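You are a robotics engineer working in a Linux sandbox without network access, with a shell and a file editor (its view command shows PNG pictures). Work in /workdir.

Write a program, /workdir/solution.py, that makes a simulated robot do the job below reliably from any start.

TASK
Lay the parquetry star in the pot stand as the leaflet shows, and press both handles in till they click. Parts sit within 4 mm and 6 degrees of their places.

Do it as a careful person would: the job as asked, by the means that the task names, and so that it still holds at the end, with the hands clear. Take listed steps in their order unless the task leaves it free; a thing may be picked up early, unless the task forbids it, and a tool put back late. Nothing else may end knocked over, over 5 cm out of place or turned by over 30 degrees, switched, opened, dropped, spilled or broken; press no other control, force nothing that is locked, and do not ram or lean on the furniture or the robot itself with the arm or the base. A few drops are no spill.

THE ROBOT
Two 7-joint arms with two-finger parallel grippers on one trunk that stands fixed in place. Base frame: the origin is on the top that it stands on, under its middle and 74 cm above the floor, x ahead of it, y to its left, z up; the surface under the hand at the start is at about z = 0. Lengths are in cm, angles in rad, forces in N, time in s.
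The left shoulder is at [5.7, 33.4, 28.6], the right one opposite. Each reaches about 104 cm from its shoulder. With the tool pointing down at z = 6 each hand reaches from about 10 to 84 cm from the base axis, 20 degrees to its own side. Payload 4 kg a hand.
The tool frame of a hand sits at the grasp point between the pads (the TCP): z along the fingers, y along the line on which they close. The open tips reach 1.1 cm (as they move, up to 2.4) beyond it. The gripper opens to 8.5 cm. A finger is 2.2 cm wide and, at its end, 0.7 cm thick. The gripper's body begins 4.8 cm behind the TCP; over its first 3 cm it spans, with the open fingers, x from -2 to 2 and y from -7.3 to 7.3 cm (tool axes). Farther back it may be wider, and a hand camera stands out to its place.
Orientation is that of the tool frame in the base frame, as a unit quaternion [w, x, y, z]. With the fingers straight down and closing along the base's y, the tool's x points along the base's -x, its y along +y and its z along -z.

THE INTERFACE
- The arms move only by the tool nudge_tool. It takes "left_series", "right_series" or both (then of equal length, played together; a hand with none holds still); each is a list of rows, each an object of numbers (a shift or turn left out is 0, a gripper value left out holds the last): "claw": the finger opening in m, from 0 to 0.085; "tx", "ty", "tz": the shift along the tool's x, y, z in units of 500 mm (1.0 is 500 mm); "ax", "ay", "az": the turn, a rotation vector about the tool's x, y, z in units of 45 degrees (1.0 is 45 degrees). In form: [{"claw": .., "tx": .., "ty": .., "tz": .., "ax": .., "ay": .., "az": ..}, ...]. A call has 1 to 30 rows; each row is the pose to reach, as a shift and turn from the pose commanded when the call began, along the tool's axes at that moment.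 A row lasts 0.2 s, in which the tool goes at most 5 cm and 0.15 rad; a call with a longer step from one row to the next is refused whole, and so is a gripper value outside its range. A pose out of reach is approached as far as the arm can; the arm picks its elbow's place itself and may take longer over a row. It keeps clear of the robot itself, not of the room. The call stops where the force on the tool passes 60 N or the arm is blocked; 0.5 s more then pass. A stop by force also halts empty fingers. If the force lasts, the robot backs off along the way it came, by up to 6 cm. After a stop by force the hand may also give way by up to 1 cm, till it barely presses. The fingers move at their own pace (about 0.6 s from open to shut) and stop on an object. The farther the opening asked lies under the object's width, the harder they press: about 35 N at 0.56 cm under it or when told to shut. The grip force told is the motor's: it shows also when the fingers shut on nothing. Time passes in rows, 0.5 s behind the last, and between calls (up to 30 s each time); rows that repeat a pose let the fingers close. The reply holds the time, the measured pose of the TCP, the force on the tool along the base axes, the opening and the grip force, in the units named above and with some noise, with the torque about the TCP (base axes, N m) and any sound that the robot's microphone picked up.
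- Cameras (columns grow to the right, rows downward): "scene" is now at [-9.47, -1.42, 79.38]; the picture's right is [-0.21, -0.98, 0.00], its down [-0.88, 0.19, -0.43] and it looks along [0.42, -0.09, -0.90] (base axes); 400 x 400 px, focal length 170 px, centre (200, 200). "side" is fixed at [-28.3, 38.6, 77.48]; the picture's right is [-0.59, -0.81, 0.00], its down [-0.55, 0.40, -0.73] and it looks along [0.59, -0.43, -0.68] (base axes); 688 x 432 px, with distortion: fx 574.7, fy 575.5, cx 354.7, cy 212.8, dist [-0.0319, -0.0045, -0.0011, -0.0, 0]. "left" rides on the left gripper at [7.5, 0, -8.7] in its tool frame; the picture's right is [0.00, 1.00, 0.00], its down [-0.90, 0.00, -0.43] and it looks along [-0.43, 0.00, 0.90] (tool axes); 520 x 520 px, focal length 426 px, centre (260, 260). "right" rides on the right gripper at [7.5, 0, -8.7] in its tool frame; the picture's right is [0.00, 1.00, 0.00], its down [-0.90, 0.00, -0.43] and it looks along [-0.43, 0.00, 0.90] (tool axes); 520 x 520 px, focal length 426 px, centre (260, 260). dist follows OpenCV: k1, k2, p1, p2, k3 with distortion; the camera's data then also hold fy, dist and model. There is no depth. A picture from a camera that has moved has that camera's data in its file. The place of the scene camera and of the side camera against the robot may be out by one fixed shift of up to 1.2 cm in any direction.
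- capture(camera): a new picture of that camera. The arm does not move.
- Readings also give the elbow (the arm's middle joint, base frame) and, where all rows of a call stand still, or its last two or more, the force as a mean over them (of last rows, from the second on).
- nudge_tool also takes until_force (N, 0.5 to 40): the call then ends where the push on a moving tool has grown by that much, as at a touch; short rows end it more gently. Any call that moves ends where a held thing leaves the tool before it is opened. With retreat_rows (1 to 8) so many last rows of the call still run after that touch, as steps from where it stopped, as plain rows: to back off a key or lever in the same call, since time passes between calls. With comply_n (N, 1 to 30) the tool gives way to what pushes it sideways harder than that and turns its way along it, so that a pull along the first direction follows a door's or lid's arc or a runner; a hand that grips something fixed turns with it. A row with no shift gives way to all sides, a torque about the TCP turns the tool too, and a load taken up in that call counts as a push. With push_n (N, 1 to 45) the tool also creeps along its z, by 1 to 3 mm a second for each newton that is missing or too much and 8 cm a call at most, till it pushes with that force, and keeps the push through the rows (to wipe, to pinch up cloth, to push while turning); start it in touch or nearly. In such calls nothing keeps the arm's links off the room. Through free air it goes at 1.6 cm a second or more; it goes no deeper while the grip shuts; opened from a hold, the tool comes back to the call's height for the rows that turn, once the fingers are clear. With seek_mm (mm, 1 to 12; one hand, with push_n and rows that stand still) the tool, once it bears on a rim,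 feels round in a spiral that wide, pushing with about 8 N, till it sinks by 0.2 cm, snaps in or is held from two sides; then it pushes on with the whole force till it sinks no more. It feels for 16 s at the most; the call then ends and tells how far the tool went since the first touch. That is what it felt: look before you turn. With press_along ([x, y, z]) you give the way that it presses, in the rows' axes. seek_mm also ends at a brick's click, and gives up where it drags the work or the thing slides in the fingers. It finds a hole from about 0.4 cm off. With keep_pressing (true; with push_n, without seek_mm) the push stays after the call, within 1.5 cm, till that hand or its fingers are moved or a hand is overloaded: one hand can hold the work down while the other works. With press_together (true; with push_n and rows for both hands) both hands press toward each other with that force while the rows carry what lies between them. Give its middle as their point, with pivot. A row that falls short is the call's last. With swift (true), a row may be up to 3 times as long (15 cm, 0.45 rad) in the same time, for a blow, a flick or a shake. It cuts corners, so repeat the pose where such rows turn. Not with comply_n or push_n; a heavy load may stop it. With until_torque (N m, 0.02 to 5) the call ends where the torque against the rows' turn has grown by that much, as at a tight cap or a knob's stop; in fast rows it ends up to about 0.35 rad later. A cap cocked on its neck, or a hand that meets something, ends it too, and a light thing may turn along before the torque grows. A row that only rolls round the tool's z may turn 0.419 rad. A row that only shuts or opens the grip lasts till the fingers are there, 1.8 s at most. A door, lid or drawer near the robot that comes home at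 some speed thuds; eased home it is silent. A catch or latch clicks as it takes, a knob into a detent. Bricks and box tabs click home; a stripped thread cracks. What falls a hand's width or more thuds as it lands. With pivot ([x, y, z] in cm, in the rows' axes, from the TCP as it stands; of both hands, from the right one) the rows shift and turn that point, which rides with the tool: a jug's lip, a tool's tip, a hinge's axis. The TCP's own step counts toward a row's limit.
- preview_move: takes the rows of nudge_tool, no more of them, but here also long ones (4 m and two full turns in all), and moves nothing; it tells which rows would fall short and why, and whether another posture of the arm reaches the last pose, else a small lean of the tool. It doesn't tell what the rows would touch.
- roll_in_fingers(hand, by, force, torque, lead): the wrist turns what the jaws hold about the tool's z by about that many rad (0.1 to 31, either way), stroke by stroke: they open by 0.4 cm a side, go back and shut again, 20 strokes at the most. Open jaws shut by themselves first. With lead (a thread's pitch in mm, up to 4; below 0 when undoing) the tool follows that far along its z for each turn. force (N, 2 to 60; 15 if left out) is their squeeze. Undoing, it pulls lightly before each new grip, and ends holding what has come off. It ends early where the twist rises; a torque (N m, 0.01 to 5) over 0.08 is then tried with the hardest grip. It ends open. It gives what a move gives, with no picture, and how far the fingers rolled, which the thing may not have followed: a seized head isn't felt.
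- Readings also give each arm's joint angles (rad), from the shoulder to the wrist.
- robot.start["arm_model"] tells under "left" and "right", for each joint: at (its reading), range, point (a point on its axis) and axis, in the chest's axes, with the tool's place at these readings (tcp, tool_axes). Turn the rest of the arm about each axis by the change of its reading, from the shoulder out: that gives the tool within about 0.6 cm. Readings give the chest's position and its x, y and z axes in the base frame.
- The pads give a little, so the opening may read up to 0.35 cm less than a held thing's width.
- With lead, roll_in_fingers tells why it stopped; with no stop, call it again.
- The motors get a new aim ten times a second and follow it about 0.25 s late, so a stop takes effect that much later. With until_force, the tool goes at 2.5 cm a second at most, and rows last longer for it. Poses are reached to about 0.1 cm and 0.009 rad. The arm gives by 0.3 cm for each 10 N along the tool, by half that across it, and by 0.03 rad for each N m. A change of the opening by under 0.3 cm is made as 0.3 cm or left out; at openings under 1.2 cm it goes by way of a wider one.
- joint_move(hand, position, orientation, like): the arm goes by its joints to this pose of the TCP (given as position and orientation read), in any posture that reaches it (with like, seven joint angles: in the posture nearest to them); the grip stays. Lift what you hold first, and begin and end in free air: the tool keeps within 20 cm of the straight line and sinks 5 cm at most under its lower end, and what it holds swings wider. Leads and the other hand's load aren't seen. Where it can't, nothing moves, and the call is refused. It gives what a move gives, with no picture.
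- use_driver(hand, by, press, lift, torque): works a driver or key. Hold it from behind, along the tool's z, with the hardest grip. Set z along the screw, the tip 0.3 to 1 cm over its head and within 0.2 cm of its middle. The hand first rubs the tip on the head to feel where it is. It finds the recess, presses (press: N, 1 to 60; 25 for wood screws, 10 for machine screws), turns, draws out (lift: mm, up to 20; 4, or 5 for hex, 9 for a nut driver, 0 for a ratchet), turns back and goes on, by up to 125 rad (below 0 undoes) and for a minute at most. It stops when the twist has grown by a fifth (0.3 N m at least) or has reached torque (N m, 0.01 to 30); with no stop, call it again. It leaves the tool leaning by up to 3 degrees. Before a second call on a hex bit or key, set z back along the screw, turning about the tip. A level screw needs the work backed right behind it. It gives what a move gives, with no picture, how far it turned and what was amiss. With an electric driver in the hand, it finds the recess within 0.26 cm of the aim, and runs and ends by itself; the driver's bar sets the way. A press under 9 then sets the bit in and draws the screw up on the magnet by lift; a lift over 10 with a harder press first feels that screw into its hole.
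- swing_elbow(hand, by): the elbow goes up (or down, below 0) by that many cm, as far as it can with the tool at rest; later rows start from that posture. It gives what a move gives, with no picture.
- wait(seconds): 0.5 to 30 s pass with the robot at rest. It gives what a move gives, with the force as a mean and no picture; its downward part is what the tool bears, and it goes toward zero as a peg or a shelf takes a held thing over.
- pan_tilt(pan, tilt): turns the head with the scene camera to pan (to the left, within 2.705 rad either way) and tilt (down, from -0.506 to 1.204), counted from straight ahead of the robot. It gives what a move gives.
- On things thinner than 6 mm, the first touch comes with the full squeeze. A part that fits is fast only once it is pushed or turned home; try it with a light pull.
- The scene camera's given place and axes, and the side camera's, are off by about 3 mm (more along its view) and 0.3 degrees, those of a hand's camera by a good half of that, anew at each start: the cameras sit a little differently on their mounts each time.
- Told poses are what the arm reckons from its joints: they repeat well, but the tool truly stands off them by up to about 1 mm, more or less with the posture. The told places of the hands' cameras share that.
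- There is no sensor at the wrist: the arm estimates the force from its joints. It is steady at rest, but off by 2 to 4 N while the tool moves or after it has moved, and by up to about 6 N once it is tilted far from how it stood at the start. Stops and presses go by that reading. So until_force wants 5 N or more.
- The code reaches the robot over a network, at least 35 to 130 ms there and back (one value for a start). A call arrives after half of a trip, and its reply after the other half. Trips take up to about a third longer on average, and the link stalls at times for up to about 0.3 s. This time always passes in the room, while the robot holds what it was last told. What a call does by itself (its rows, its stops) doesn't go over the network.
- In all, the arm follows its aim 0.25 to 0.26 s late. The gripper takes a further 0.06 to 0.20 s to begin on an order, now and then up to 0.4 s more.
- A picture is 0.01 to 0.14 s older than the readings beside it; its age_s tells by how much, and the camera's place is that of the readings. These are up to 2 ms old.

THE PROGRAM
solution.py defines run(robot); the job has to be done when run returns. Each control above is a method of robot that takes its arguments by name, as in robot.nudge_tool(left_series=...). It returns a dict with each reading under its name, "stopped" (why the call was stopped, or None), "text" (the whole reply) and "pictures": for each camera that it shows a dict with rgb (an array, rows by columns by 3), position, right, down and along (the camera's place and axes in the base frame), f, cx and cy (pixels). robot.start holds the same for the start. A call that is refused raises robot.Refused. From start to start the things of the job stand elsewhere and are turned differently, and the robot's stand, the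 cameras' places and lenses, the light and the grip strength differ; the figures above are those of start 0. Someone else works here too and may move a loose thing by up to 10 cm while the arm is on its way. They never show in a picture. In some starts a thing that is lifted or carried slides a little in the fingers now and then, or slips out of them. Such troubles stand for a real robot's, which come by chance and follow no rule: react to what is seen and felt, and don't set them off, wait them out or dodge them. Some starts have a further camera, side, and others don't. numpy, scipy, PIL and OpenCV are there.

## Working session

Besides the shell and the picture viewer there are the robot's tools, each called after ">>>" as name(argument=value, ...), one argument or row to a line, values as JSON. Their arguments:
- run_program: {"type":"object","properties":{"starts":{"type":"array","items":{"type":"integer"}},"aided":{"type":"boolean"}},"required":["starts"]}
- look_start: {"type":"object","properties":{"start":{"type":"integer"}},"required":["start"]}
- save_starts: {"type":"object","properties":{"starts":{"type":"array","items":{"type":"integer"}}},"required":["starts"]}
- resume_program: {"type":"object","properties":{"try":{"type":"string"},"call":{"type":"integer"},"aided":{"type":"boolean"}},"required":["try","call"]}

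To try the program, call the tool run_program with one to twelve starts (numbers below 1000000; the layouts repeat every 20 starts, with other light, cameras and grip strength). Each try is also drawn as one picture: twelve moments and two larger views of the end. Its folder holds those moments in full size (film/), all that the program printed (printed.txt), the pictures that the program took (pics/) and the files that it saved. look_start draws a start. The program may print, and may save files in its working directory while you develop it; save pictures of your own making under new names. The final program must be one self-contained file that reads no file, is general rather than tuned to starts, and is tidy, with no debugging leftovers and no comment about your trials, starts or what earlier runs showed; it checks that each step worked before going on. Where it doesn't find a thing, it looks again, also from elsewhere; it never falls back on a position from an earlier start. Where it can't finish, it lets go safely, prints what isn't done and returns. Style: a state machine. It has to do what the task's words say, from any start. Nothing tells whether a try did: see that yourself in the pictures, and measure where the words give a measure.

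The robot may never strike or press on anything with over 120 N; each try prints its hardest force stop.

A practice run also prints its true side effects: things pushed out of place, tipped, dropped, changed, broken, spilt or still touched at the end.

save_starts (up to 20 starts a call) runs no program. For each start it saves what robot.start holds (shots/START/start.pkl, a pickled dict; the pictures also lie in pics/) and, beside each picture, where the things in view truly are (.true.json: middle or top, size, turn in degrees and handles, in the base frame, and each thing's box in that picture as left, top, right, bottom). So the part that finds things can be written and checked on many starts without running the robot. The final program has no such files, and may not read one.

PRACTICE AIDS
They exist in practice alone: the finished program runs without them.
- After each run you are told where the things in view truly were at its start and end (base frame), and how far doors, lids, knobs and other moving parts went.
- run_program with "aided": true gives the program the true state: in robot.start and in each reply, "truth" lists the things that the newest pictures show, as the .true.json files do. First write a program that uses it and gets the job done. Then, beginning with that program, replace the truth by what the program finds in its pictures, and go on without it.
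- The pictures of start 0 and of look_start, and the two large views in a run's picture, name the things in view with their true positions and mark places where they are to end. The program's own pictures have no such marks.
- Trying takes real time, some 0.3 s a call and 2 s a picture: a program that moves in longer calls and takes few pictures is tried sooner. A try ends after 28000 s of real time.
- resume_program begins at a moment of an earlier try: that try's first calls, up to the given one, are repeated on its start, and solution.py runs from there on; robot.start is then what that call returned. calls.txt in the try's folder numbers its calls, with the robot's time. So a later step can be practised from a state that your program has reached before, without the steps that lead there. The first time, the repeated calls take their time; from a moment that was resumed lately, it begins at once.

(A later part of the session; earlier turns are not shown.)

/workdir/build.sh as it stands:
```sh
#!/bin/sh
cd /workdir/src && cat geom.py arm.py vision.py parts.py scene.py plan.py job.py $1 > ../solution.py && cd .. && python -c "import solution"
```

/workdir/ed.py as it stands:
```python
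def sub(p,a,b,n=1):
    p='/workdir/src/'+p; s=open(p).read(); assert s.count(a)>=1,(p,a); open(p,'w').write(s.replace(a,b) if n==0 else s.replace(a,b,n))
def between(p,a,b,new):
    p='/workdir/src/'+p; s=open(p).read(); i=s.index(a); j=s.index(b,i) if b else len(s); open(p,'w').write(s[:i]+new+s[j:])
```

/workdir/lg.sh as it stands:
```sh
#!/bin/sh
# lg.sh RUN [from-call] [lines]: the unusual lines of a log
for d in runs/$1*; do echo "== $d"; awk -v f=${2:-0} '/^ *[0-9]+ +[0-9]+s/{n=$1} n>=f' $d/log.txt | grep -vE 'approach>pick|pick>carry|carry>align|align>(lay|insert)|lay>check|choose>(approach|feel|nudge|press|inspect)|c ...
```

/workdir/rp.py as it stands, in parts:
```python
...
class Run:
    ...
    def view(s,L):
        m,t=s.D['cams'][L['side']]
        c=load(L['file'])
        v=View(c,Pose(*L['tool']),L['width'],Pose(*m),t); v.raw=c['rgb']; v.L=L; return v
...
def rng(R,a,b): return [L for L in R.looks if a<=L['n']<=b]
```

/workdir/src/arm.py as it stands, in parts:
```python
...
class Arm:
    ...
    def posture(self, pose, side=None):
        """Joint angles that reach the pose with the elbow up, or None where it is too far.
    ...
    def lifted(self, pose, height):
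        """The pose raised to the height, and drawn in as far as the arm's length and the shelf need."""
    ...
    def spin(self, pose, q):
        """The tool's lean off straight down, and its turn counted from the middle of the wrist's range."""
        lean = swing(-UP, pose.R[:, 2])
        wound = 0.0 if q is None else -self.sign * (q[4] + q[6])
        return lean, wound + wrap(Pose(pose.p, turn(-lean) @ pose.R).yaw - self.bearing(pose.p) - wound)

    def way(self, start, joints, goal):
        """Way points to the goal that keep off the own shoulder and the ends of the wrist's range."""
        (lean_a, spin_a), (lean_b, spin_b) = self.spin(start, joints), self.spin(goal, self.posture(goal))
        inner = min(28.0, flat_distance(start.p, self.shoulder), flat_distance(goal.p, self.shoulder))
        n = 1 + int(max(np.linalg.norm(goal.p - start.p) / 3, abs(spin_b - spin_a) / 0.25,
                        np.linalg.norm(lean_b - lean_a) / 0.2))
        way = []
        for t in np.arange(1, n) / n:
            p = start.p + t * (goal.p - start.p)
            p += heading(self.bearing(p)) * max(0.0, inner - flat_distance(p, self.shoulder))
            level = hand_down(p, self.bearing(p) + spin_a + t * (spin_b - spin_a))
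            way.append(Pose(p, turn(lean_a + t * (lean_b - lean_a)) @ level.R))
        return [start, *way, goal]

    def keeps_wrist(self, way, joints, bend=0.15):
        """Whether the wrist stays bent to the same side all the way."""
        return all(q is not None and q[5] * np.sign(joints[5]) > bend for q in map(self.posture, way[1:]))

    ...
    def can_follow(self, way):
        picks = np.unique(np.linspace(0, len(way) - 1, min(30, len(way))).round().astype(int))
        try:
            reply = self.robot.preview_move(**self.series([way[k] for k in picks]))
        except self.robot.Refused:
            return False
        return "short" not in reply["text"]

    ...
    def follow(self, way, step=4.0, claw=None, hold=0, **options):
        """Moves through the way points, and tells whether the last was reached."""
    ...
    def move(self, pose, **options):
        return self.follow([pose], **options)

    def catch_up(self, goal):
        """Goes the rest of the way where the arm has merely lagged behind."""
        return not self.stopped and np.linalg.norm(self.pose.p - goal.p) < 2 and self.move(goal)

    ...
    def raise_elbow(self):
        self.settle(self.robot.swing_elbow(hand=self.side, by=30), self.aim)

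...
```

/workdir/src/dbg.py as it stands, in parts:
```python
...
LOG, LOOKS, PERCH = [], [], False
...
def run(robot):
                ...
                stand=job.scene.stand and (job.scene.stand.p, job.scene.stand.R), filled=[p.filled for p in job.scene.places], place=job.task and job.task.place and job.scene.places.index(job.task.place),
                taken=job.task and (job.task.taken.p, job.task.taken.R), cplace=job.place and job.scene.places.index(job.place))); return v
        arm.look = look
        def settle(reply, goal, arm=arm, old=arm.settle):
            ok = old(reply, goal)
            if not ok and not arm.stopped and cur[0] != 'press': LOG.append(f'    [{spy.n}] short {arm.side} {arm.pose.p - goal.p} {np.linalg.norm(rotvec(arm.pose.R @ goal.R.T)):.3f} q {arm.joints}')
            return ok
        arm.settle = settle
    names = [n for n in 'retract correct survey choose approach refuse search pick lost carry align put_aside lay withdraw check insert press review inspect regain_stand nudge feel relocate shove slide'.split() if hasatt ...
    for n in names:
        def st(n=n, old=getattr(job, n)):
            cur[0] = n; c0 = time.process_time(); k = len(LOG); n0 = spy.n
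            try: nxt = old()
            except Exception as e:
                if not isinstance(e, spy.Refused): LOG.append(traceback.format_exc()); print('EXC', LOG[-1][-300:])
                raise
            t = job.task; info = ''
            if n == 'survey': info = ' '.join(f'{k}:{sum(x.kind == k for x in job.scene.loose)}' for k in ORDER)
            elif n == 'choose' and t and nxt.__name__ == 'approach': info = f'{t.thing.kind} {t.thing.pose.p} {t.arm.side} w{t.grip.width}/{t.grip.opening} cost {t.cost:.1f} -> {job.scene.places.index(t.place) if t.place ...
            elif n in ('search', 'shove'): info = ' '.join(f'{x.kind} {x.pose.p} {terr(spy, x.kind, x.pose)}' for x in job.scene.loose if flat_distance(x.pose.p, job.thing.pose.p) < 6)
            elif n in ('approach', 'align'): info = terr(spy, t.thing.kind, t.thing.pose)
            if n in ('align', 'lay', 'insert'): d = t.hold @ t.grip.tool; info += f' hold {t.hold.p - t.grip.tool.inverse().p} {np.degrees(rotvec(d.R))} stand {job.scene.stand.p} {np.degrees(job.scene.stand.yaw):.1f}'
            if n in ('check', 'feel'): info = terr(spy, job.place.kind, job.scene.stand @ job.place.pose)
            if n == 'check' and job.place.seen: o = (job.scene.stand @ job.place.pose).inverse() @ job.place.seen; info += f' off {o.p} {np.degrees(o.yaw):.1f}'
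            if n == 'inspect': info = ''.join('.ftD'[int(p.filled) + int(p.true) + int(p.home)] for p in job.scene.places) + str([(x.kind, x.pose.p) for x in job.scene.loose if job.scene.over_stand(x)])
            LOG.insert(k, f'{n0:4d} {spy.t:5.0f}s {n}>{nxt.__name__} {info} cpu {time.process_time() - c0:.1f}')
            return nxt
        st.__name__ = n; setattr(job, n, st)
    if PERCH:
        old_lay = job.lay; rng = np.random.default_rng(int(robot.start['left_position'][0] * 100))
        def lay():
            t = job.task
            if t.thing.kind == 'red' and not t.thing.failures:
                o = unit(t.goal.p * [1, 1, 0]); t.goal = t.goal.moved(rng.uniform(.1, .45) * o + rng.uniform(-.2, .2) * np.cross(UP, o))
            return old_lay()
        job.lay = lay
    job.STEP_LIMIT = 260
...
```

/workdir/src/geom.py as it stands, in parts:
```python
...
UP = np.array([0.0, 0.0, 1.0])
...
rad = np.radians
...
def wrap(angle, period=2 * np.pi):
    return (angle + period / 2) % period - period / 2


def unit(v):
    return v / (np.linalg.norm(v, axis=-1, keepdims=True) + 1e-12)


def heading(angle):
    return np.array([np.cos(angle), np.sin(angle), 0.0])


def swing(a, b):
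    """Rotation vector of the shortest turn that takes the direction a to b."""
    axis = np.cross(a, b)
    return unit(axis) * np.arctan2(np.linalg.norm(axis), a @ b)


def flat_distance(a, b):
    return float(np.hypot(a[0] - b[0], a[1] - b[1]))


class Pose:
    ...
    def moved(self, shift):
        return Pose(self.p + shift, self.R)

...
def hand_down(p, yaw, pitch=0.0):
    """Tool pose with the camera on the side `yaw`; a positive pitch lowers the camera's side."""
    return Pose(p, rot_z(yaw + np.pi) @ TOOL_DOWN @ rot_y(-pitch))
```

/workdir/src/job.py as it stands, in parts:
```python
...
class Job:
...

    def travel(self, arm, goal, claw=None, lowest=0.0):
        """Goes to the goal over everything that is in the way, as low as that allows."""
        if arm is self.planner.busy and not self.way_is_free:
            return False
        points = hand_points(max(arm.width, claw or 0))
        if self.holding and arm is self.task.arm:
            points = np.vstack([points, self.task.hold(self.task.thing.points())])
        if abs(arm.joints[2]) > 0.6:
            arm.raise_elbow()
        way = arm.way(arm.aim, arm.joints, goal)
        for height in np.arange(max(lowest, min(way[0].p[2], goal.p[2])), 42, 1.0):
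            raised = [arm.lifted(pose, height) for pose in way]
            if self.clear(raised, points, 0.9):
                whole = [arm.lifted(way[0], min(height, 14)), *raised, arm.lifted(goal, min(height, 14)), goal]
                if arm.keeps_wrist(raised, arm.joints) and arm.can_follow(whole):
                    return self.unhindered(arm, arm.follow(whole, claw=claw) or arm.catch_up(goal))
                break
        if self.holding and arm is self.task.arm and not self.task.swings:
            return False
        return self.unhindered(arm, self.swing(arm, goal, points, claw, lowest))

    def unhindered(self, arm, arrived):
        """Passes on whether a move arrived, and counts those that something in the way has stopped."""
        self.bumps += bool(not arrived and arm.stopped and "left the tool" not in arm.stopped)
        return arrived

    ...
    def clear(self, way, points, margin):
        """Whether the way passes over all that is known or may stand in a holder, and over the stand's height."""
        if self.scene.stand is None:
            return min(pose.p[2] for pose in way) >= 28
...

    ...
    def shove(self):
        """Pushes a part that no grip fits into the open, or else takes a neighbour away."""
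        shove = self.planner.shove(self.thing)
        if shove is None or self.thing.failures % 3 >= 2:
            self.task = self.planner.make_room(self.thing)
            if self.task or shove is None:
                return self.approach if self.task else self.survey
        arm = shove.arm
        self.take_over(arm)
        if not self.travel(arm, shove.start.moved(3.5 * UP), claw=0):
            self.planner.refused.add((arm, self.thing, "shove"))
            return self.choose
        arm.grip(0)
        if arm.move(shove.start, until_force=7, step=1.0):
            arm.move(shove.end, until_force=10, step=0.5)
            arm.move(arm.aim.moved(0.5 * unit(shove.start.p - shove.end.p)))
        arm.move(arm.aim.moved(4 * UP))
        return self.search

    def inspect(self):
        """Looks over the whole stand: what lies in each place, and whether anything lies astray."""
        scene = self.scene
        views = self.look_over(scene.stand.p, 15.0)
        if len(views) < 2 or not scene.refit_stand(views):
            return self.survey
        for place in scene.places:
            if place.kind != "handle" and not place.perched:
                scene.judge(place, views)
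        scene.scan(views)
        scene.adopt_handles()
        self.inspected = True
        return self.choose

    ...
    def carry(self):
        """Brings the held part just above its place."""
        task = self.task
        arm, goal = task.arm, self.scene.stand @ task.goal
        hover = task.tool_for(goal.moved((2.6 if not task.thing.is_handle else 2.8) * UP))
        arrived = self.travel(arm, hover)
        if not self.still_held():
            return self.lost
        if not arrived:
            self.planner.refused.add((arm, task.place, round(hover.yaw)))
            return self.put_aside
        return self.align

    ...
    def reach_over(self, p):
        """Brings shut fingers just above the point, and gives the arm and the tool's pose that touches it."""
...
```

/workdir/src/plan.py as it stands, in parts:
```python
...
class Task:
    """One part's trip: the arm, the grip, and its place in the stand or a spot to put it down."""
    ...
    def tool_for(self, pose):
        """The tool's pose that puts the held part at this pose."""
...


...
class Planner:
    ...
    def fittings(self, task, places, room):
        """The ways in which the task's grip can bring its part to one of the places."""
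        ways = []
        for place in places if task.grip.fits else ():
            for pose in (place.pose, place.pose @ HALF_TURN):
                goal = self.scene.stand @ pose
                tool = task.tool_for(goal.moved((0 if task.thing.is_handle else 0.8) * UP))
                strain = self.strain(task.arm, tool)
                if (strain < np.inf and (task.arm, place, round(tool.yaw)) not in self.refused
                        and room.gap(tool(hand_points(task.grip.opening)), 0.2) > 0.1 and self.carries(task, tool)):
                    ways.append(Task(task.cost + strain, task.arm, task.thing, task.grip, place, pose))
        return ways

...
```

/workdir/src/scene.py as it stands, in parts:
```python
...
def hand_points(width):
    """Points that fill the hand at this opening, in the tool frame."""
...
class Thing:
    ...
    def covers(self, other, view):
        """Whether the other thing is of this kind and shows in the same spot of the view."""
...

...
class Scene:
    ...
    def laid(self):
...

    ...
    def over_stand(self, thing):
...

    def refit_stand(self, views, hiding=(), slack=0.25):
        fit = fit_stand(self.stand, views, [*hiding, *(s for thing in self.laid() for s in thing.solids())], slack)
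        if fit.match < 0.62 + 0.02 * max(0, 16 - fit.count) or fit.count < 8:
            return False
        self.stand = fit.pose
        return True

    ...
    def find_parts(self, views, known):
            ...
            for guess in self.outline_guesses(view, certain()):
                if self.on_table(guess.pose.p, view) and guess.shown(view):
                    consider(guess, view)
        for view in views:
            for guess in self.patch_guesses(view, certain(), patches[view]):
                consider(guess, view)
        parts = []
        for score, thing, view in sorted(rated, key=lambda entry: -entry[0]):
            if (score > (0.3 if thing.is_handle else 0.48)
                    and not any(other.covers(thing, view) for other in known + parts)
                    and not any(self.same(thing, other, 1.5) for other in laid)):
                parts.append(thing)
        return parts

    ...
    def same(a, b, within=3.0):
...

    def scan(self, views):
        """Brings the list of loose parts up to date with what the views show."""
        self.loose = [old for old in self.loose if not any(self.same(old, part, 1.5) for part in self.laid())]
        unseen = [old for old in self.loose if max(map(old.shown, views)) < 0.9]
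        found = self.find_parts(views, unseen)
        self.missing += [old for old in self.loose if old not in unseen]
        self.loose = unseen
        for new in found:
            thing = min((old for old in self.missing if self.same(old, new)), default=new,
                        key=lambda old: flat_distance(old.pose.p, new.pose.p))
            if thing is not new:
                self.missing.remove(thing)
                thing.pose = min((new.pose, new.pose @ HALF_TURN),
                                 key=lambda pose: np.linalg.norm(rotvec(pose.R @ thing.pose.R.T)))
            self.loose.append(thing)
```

```bash
cd /workdir && python - <<'E'
from ed import *
# stacked tiles
sub('scene.py', '''                    and not any(self.same(thing, other, 1.5) for other in laid)):''', '''                    and not self.is_laid(thing)):''')
sub('scene.py', '''            if (score > (0.3 if thing.is_handle else 0.48)
                    and not any(other.covers(thing, view) for other in known + parts)
                    and not self.is_laid(thing)):''', '''            if (score > (0.3 if thing.is_handle else 0.48) and not self.is_laid(thing)
                    and not any(other.covers(thing, view) for other in known + parts)):''')
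sub('scene.py', '''    def scan(self, views):''', '''    def is_laid(self, thing):
        """Whether the part is one of those laid, and not another tile on top of it."""
        return any(self.same(thing, part, 1.5) and (part.is_handle or thing.pose.p[2] < part.pose.p[2] + 1.05)
                   for part in self.laid())

    def scan(self, views):''')
sub('scene.py', 'if not any(self.same(old, part, 1.5) for part in self.laid())]', 'if not self.is_laid(old)]')
# route
sub('scene.py', '''    def refit_stand(self''', '''    def sweep(self, start, goal):
        """The bearing of the start from the stand's middle, and the angle round the stand from there to the goal."""
        a, b = (np.arctan2(p[1] - self.stand.p[1], p[0] - self.stand.p[0]) for p in (start, goal))
        return a, wrap(b - a)

    def way_round(self, start, goal, radius=11.5):
        """Corners of a way that keeps outside the stand till it turns in to the goal, so as not to cross laid tiles."""
        bearing, angle = self.sweep(start, goal)
        straight = np.arccos(radius / max(radius, flat_distance(start, self.stand.p)))
        arc = np.arange(abs(angle), min(straight, abs(angle)) - 1e-6, -0.5)[::-1] * np.sign(angle)
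        return [self.stand.p * [1, 1, 0] + radius * heading(bearing + a) + goal[2] * UP for a in arc]

    def refit_stand(self''')
between('arm.py', '    def way(self, start, joints, goal):', '            p += heading(self.bearing(p))', '''    def way(self, start, joints, goal, via=()):
        """Way points to the goal that keep off the own shoulder and the ends of the wrist's range."""
        (lean_a, spin_a), (lean_b, spin_b) = self.spin(start, joints), self.spin(goal, self.posture(goal))
        inner = min(28.0, flat_distance(start.p, self.shoulder), flat_distance(goal.p, self.shoulder))
        corners = np.array([start.p, *via, goal.p])
        gone = np.append(0, np.cumsum(np.linalg.norm(np.diff(corners, axis=0), axis=1)))
        n = 1 + int(max(gone[-1] / 3, abs(spin_b - spin_a) / 0.25, np.linalg.norm(lean_b - lean_a) / 0.2))
        way = []
        for t in np.arange(1, n) / n:
            p = np.array([np.interp(t * gone[-1], gone, values) for values in corners.T])
''')
between('job.py', '    def travel(self', '    def unhindered(', '''    def travel(self, arm, goal, claw=None, lowest=0.0, via=()):
        """Goes to the goal over everything that is in the way, as low as that allows; by the corners if it can."""
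        if arm is self.planner.busy and not self.way_is_free:
            return False
        if lowest > arm.aim.p[2] and flat_distance(arm.aim.p, arm.shoulder * [1, -1, 1]) < 25:
            self.come_out(arm)
        points = hand_points(max(arm.width, claw or 0))
        if self.holding and arm is self.task.arm:
            points = np.vstack([points, self.task.hold(self.task.thing.points())])
        if abs(arm.joints[2]) > 0.6:
            arm.raise_elbow()
        for corners in (via, ()) if via else [()]:
            way = self.lowest_way(arm, arm.way(arm.aim, arm.joints, goal, corners), points, lowest)
            if way:
                return self.unhindered(arm, arm.follow(way, claw=claw) or arm.catch_up(goal))
        if self.holding and arm is self.task.arm and not self.task.swings:
            return False
        return self.unhindered(arm, self.swing(arm, goal, points, claw, lowest))

    def lowest_way(self, arm, way, points, lowest):
        """The way raised just clear of everything, or None where the arm could not follow that."""
        start, goal = way[0], way[-1]
        for height in np.arange(max(lowest, min(start.p[2], goal.p[2])), 42, 1.0):
            raised = [arm.lifted(pose, height) for pose in way]
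            if self.clear(raised, points, 0.9):
                whole = [arm.lifted(start, min(height, 14)), *raised, arm.lifted(goal, min(height, 14)), goal]
                return whole if arm.keeps_wrist(raised, arm.joints) and arm.can_follow(whole) else None
        return None

    def come_out(self, arm):
        """Brings a hand from beside the other arm to the middle of the table, where it has room to rise."""
        p = np.array([32.0, 0.0, 14.0])
        self.travel(arm, hand_down(p, arm.aim.yaw + arm.bearing(p) - arm.bearing(arm.aim.p)))

''')
sub('job.py', '''        """Brings the held part just above its place."""
        task = self.task
        arm, goal = task.arm, self.scene.stand @ task.goal
        hover = task.tool_for(goal.moved((2.6 if not task.thing.is_handle else 2.8) * UP))
        arrived = self.travel(arm, hover)
''', '''        """Brings the held part just above its place; a tile goes round the stand rather than over it."""
        task, scene = self.task, self.scene
        arm, goal = task.arm, scene.stand @ task.goal
        hover = task.tool_for(goal.moved((2.8 if task.thing.is_handle else 2.6) * UP))
        straight = task.thing.is_handle or scene.over_stand(task.thing)
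        arrived = self.travel(arm, hover, via=() if straight else scene.way_round(arm.aim.p, hover.p))
''')
sub('plan.py', '''                    ways.append(Task(task.cost + strain, task.arm, task.thing, task.grip, place, pose))''',
'''                    cost = task.cost + strain + 0.15 * abs(self.scene.sweep(task.thing.pose.p, goal.p)[1])
                    ways.append(Task(cost, task.arm, task.thing, task.grip, place, pose))''')
# drag
sub('job.py', '''        shove = self.planner.shove(self.thing)
        if shove is None or''', '''        shove = self.planner.shove(self.thing)
        if shove is None and not self.thing.is_handle and rad(5) < self.thing.pose.tilt < rad(45):
            return self.drag
        if shove is None or''')
sub('job.py', '''    def inspect(self):''', '''    def drag(self):
        """Draws a leaning tile that is hemmed in up its slope, with the finger tips pressing on its top."""
        pose = self.thing.pose
        arm, touch = self.reach_over(pose.p + 0.7 * np.tan(pose.tilt) * UP)
        if touch is not None:
            arm.move(touch.moved(-0.2 * UP), step=0.3, hold=2)
            arm.move(touch.moved(-0.2 * UP - 2.5 * unit(pose.R[:, 2] * [1, 1, 0])), step=0.2)
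            arm.move(arm.aim.moved(3 * UP), step=1.0)
        return self.search

    def inspect(self):''')
sub('dbg.py', 'relocate shove slide', 'relocate shove slide drag')
sub('dbg.py', "('search', 'shove')", "('search', 'shove', 'drag')")
sub('dbg.py', "    if PERCH:", """    def lowest_way(arm, way, points, lowest, old=job.lowest_way):
        w = old(arm, way, points, lowest)
        if cur[0] == 'carry': LOG.append(f'    way n={len(way)} ' + (f'z {max(p.p[2] for p in w):.1f}' if w else 'NONE')) if not w or max(p.p[2] for p in w) > 11 else None
        return w
    job.lowest_way = lowest_way
    if PERCH:""")
E
./build.sh && awk 'length>120' solution.py; cat > x7.py <<'E'
from rp import *
R=Run('035_start554'); looks=rng(R,532,541); S=R.scene(looks[-1]); S.scan([R.view(L) for L in looks]); print([(t.kind,t.pose.p) for t in S.loose])
for st in ((32,17,6),(23,-26,6),(46,14,6),(18,-6,6),(32,1,6)):
    for pl in (S.places[0],S.places[6],S.places[9]):
        g=(S.stand@pl.pose).p; print(st,g[:2],np.round([p[:2] for p in S.way_round(np.array(st,float),g)],1).tolist())
E
python x7.py; grep -n "def yaw" -A4 src/geom.py; grep -n "def hand_down" -A4 src/geom.py; ./build.sh dbg.py
```

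```text
[('red', array([ 23.21, -26.44,   2.2 ])), ('red', array([37.5 , -9.7 ,  4.61]))]
(32, 17, 6) [ 31.93 -13.6 ] [[42.4, -5.2], [43.4, -10.8], [41.6, -16.2], [37.4, -20.1], [31.9, -21.5]]
(32, 17, 6) [38.23 -9.96] [[43.4, -10.0]]
(32, 17, 6) [25.63 -9.96] [[20.4, -10.0]]
(23, -26, 6) [ 31.93 -13.6 ] [[31.9, -21.5]]
(23, -26, 6) [38.23 -9.96] [[38.1, -19.6], [42.0, -15.5], [43.4, -10.0]]
(23, -26, 6) [25.63 -9.96] [[20.4, -10.0]]
(46, 14, 6) [ 31.93 -13.6 ] [[41.6, -16.2], [37.4, -20.1], [31.9, -21.5]]
(46, 14, 6) [38.23 -9.96] [[43.4, -10.0]]
(46, 14, 6) [25.63 -9.96] [[21.8, -4.4], [20.4, -10.0]]
(18, -6, 6) [ 31.93 -13.6 ] [[22.3, -16.2], [26.4, -20.1], [31.9, -21.5]]
(18, -6, 6) [38.23 -9.96] [[27.1, 0.5], [32.7, 1.5], [38.1, -0.3], [42.0, -4.4], [43.4, -10.0]]
(18, -6, 6) [25.63 -9.96] [[20.4, -10.0]]
(32, 1, 6) [ 31.93 -13.6 ] [[33.6, 1.4], [38.8, -0.7], [42.4, -5.2], [43.4, -10.8], [41.6, -16.2], [37.4, -20.1], [31.9, -21.5]]
(32, 1, 6) [38.23 -9.96] [[32.7, 1.5], [38.1, -0.3], [42.0, -4.4], [43.4, -10.0]]
(32, 1, 6) [25.63 -9.96] [[31.1, 1.5], [25.7, -0.3], [21.8, -4.4], [20.4, -10.0]]
95:    def yaw(self):
96-        return float(np.arctan2(self.R[1, 0], self.R[0, 0]))
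97-
98-    @property
99-    def tilt(self):
103:def hand_down(p, yaw, pitch=0.0):
104-    """Tool pose with the camera on the side `yaw`; a positive pitch lowers the camera's side."""
105-    return Pose(p, rot_z(yaw + np.pi) @ TOOL_DOWN @ rot_y(-pitch))
```

>>> resume_program(
  try="035_start557",
  call=318,
  aided=true,
)

```text
start 557: the program ran to its end; ended at 1523 s after 696 calls; force stops 0; side effects: none; picture: runs/036_start557/film.png
truly, at the start (base frame, cm): cream diamond middle [35.2, 38.2, 0.7], turned -178.0 degrees; black diamond middle [22.7, 25.7, 1.6], turned 32.0 degrees; cream diamond middle [23.2, -23.7, 1.6], turned -14.0 degrees; black diamond middle [32.0, -17.1, 1.6], turned 24.0 degrees; cream diamond middle [40.8, 16.5, 1.6], turned -8.0 degrees; black diamond middle [43.0, -24.0, 1.6], turned -92.0 degrees; red diamond middle [32.0, 17.1, 1.6], turned 24.0 degrees; red diamond middle [17.9, 3.7, 1.4], turned -79.0 degrees; red diamond middle [42.5, 24.7, 1.6], turned 156.0 degrees; red diamond middle [23.2, -16.5, 1.6], turned -14.0 degrees; red diamond middle [40.8, -16.5, 1.6], turned -8.0 degrees; red diamond middle [32.0, -24.3, 1.6], turned 24.0 degrees; bar handle middle [32.0, 31.2, 3.5], turned -90.0 degrees; bar handle middle [31.5, -36.3, 0.9], turned -89.0 degrees; pot stand middle [32.0, 0.0, 1.8], turned -90.0 degrees; parquetry project board middle [32.0, 0.0, 1.2], turned -90.0 degrees
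truly, at the end (base frame, cm): cream diamond middle [32.0, -3.8, 2.6], turned 90.0 degrees; black diamond middle [29.0, -1.8, 2.6], turned 30.0 degrees; cream diamond middle [28.9, 1.9, 2.6], turned -30.0 degrees; black diamond middle [35.0, -1.9, 2.6], turned -30.0 degrees; cream diamond middle [35.1, 1.8, 2.6], turned 30.0 degrees; black diamond middle [32.1, 3.7, 2.6], turned -90.0 degrees; red diamond middle [35.2, 5.5, 2.6], turned -30.0 degrees; red diamond middle [38.2, 0.0, 2.6], turned -91.0 degrees; red diamond middle [28.9, 5.5, 2.6], turned -150.0 degrees; red diamond middle [25.8, 0.1, 2.6], turned -89.0 degrees; red diamond middle [35.2, -5.4, 2.6], turned 30.0 degrees; red diamond middle [28.8, -5.4, 2.6], turned -30.0 degrees; bar handle middle [32.0, 9.8, 3.8], turned -90.0 degrees; bar handle middle [32.0, -9.8, 3.8], turned 90.0 degrees
The star is laid and both handles have clicked.
1523s sim 943s real {'retract': 1, 'survey': 2, 'inspect': 9, 'feel': 13, 'search': 6, 'shove': 3, 'drag': 2, 'approach': 16, 'pick': 13, 'lay': 8, 'slide': 1, 'withdraw': 1, 'lost': 1, 'refuse': 1, 'put_aside': 1, 'insert': 2, 'press': 2}
```

```bash
cd /workdir && ./lg.sh 036 0 60
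```

```text
== runs/036_start557
   0   459s retract>survey 
   2   501s survey>inspect cream:3 black:3 red:6 handle:2
  35   546s inspect>choose ttttt.........[('black', array([28.04,  5.27,  3.7 ]))]
  72   589s choose>search 
  72   606s search>inspect black [28.08  5.37  3.83] err [ 0.03 -0.04  0.21] yaw 0.8 tilt 16.2/15
  83   628s inspect>choose DDDDD.........[('black', array([28.18,  5.35,  3.95]))]
  93   628s choose>shove 
  93   628s shove>drag black [28.18  5.35  3.95] err [ 0.12 -0.05  0.32] yaw 0.2 tilt 16.5/15
  93   649s drag>search black [28.18  5.35  3.95] err [ 0.12 -0.05  0.32] yaw 0.2 tilt 16.5/15
 100   663s search>inspect black [28.01  5.43  3.93] err [ 0.11 -0.07  0.28] yaw -0.9 tilt 0.0/15
 110   685s inspect>choose DDDDD.........[('black', array([28.18,  5.33,  3.88]))]
 120   704s approach>choose err [ 0.01 -0.05  0.09] yaw 1.1 tilt 8.1/15
 127   715s approach>choose err [ 0.64 -0.29 -0.36] yaw -1.0 tilt 0.0/15
 133   715s choose>shove 
 133   715s shove>survey black [28.54  5.21  3.29] err [ 0.64 -0.29 -0.36] yaw -1.0 tilt 0.0/15
 133   760s survey>inspect cream:0 black:1 red:6 handle:2
 164   786s inspect>choose DDDDD.........[('black', array([28.23,  5.3 ,  3.91]))]
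 182   813s pick>search 
 191   826s search>inspect black [28.25  5.35  4.  ] err [0.07 0.03 0.46] yaw 1.3 tilt 9.6/14
 201   848s inspect>choose DDDDD.........[('black', array([28.27,  5.28,  3.73]))]
 211   848s choose>shove 
 211   848s shove>drag black [28.27  5.28  3.73] err [ 0.03 -0.04  0.2 ] yaw 0.5 tilt 14.3/14
 211   873s drag>search black [28.27  5.28  3.73] err [ 1.93 -1.04 -0.2 ] yaw 1.5 tilt 14.3/0
 218   888s search>inspect black [26.28  6.31  3.89] err [ 0.08 -0.09 -0.06] yaw 0.5 tilt 0.0/0
 229   906s inspect>choose DDDDD.........[('black', array([26.23,  6.39,  3.9 ]))]
 274   957s choose>slide 
 274   964s slide>check 
 336  1039s lay>withdraw  hold [ 0.01 -0.01  0.06] [0.23 0.96 0.46] stand [32.02  0.01  2.56] 0.4
    [337] nudge_tool row 1 (right hand): the held thing left the tool
 337  1040s withdraw>lost 
 338  1041s lost>search 
 339  1054s search>inspect red [35.44  6.56  3.93] err [ 0.04  0.06 -0.02] yaw -0.4 tilt 0.0/0
 349  1075s inspect>choose DDDDDD.....D..[('red', array([35.45,  6.48,  4.01]))]
 440  1191s approach>search err [-1.76  6.41 -0.06] yaw -8.5 tilt 0.0/0
 451  1207s search>choose 
 468  1220s pick>refuse 
    [469] short left [-0.08 -0.12  0.34] 0.006 q [ 1.26  0.9   0.05  1.25 -0.05  1.   -0.57]
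 469  1220s refuse>choose 
 546  1318s pick>put_aside 
 551  1324s put_aside>choose 
 593  1390s inspect>choose DDDDDDDDDDDD..[]
    [608] joint_move None dq 0.03
    [609] joint_move None dq 0.03
    [610] joint_move None dq 0.05
 624  1423s insert>choose  hold [0.05 0.03 0.02] [-0.47  0.26 -0.03] stand [32.02 -0.01  2.57] -0.1
 632  1444s press>choose 
    [635] joint_move None dq 0.03
    [636] joint_move None dq 0.02
    [637] joint_move None dq 0.02
    [642] nudge_tool row 11 (right hand): touch
    [646] nudge_tool stopped=None heard=snap F=[0.6, -0.6, -1.2] [-0.3, -1.7, 13.4]
 664  1477s insert>choose  hold [-0.1  -0.    0.07] [0.04 2.08 0.01] stand [32.05  0.05  2.55] -0.1
 670  1495s press>choose 
    [677] nudge_tool row 11 (right hand): touch
    [680] nudge_tool stopped=None heard=snap F=[0.6, -0.7, -1.1] [-1.9, 0.7, 12.6]
 681  1512s inspect>choose DDDDDDDDDDDDDD[]
 693  1512s choose>finish 
```

```bash
cd /workdir && python - <<'E'
from ed import *
sub('job.py', '''        arm, touch = self.reach_over(pose.p + 0.7 * np.tan(pose.tilt) * UP)
        if touch is not None:
            arm.move(touch.moved(-0.2 * UP), step=0.3, hold=2)
            arm.move(touch.moved(-0.2 * UP - 2.5 * unit(pose.R[:, 2] * [1, 1, 0])), step=0.2)
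''', '''        arm, touch = self.reach_over(pose.p + 0.7 * np.tan(pose.tilt) * UP)
        if touch is not None:
            arm.move(touch.moved(-0.8 * UP), until_force=6, step=0.2)
            pressed = arm.aim.moved(-0.2 * UP)
            arm.follow([pressed, pressed, pressed.moved(-2.5 * unit(pose.R[:, 2] * [1, 1, 0]))], step=0.2)
''')
E
./build.sh dbg.py; cat ev.py | head -30
```

```text
"""Reads pasted 'truly, at the end' facts from a run folder, if there; else from looks."""
import glob,sys
print(glob.glob(sys.argv[1]+'/*')[:12])
```

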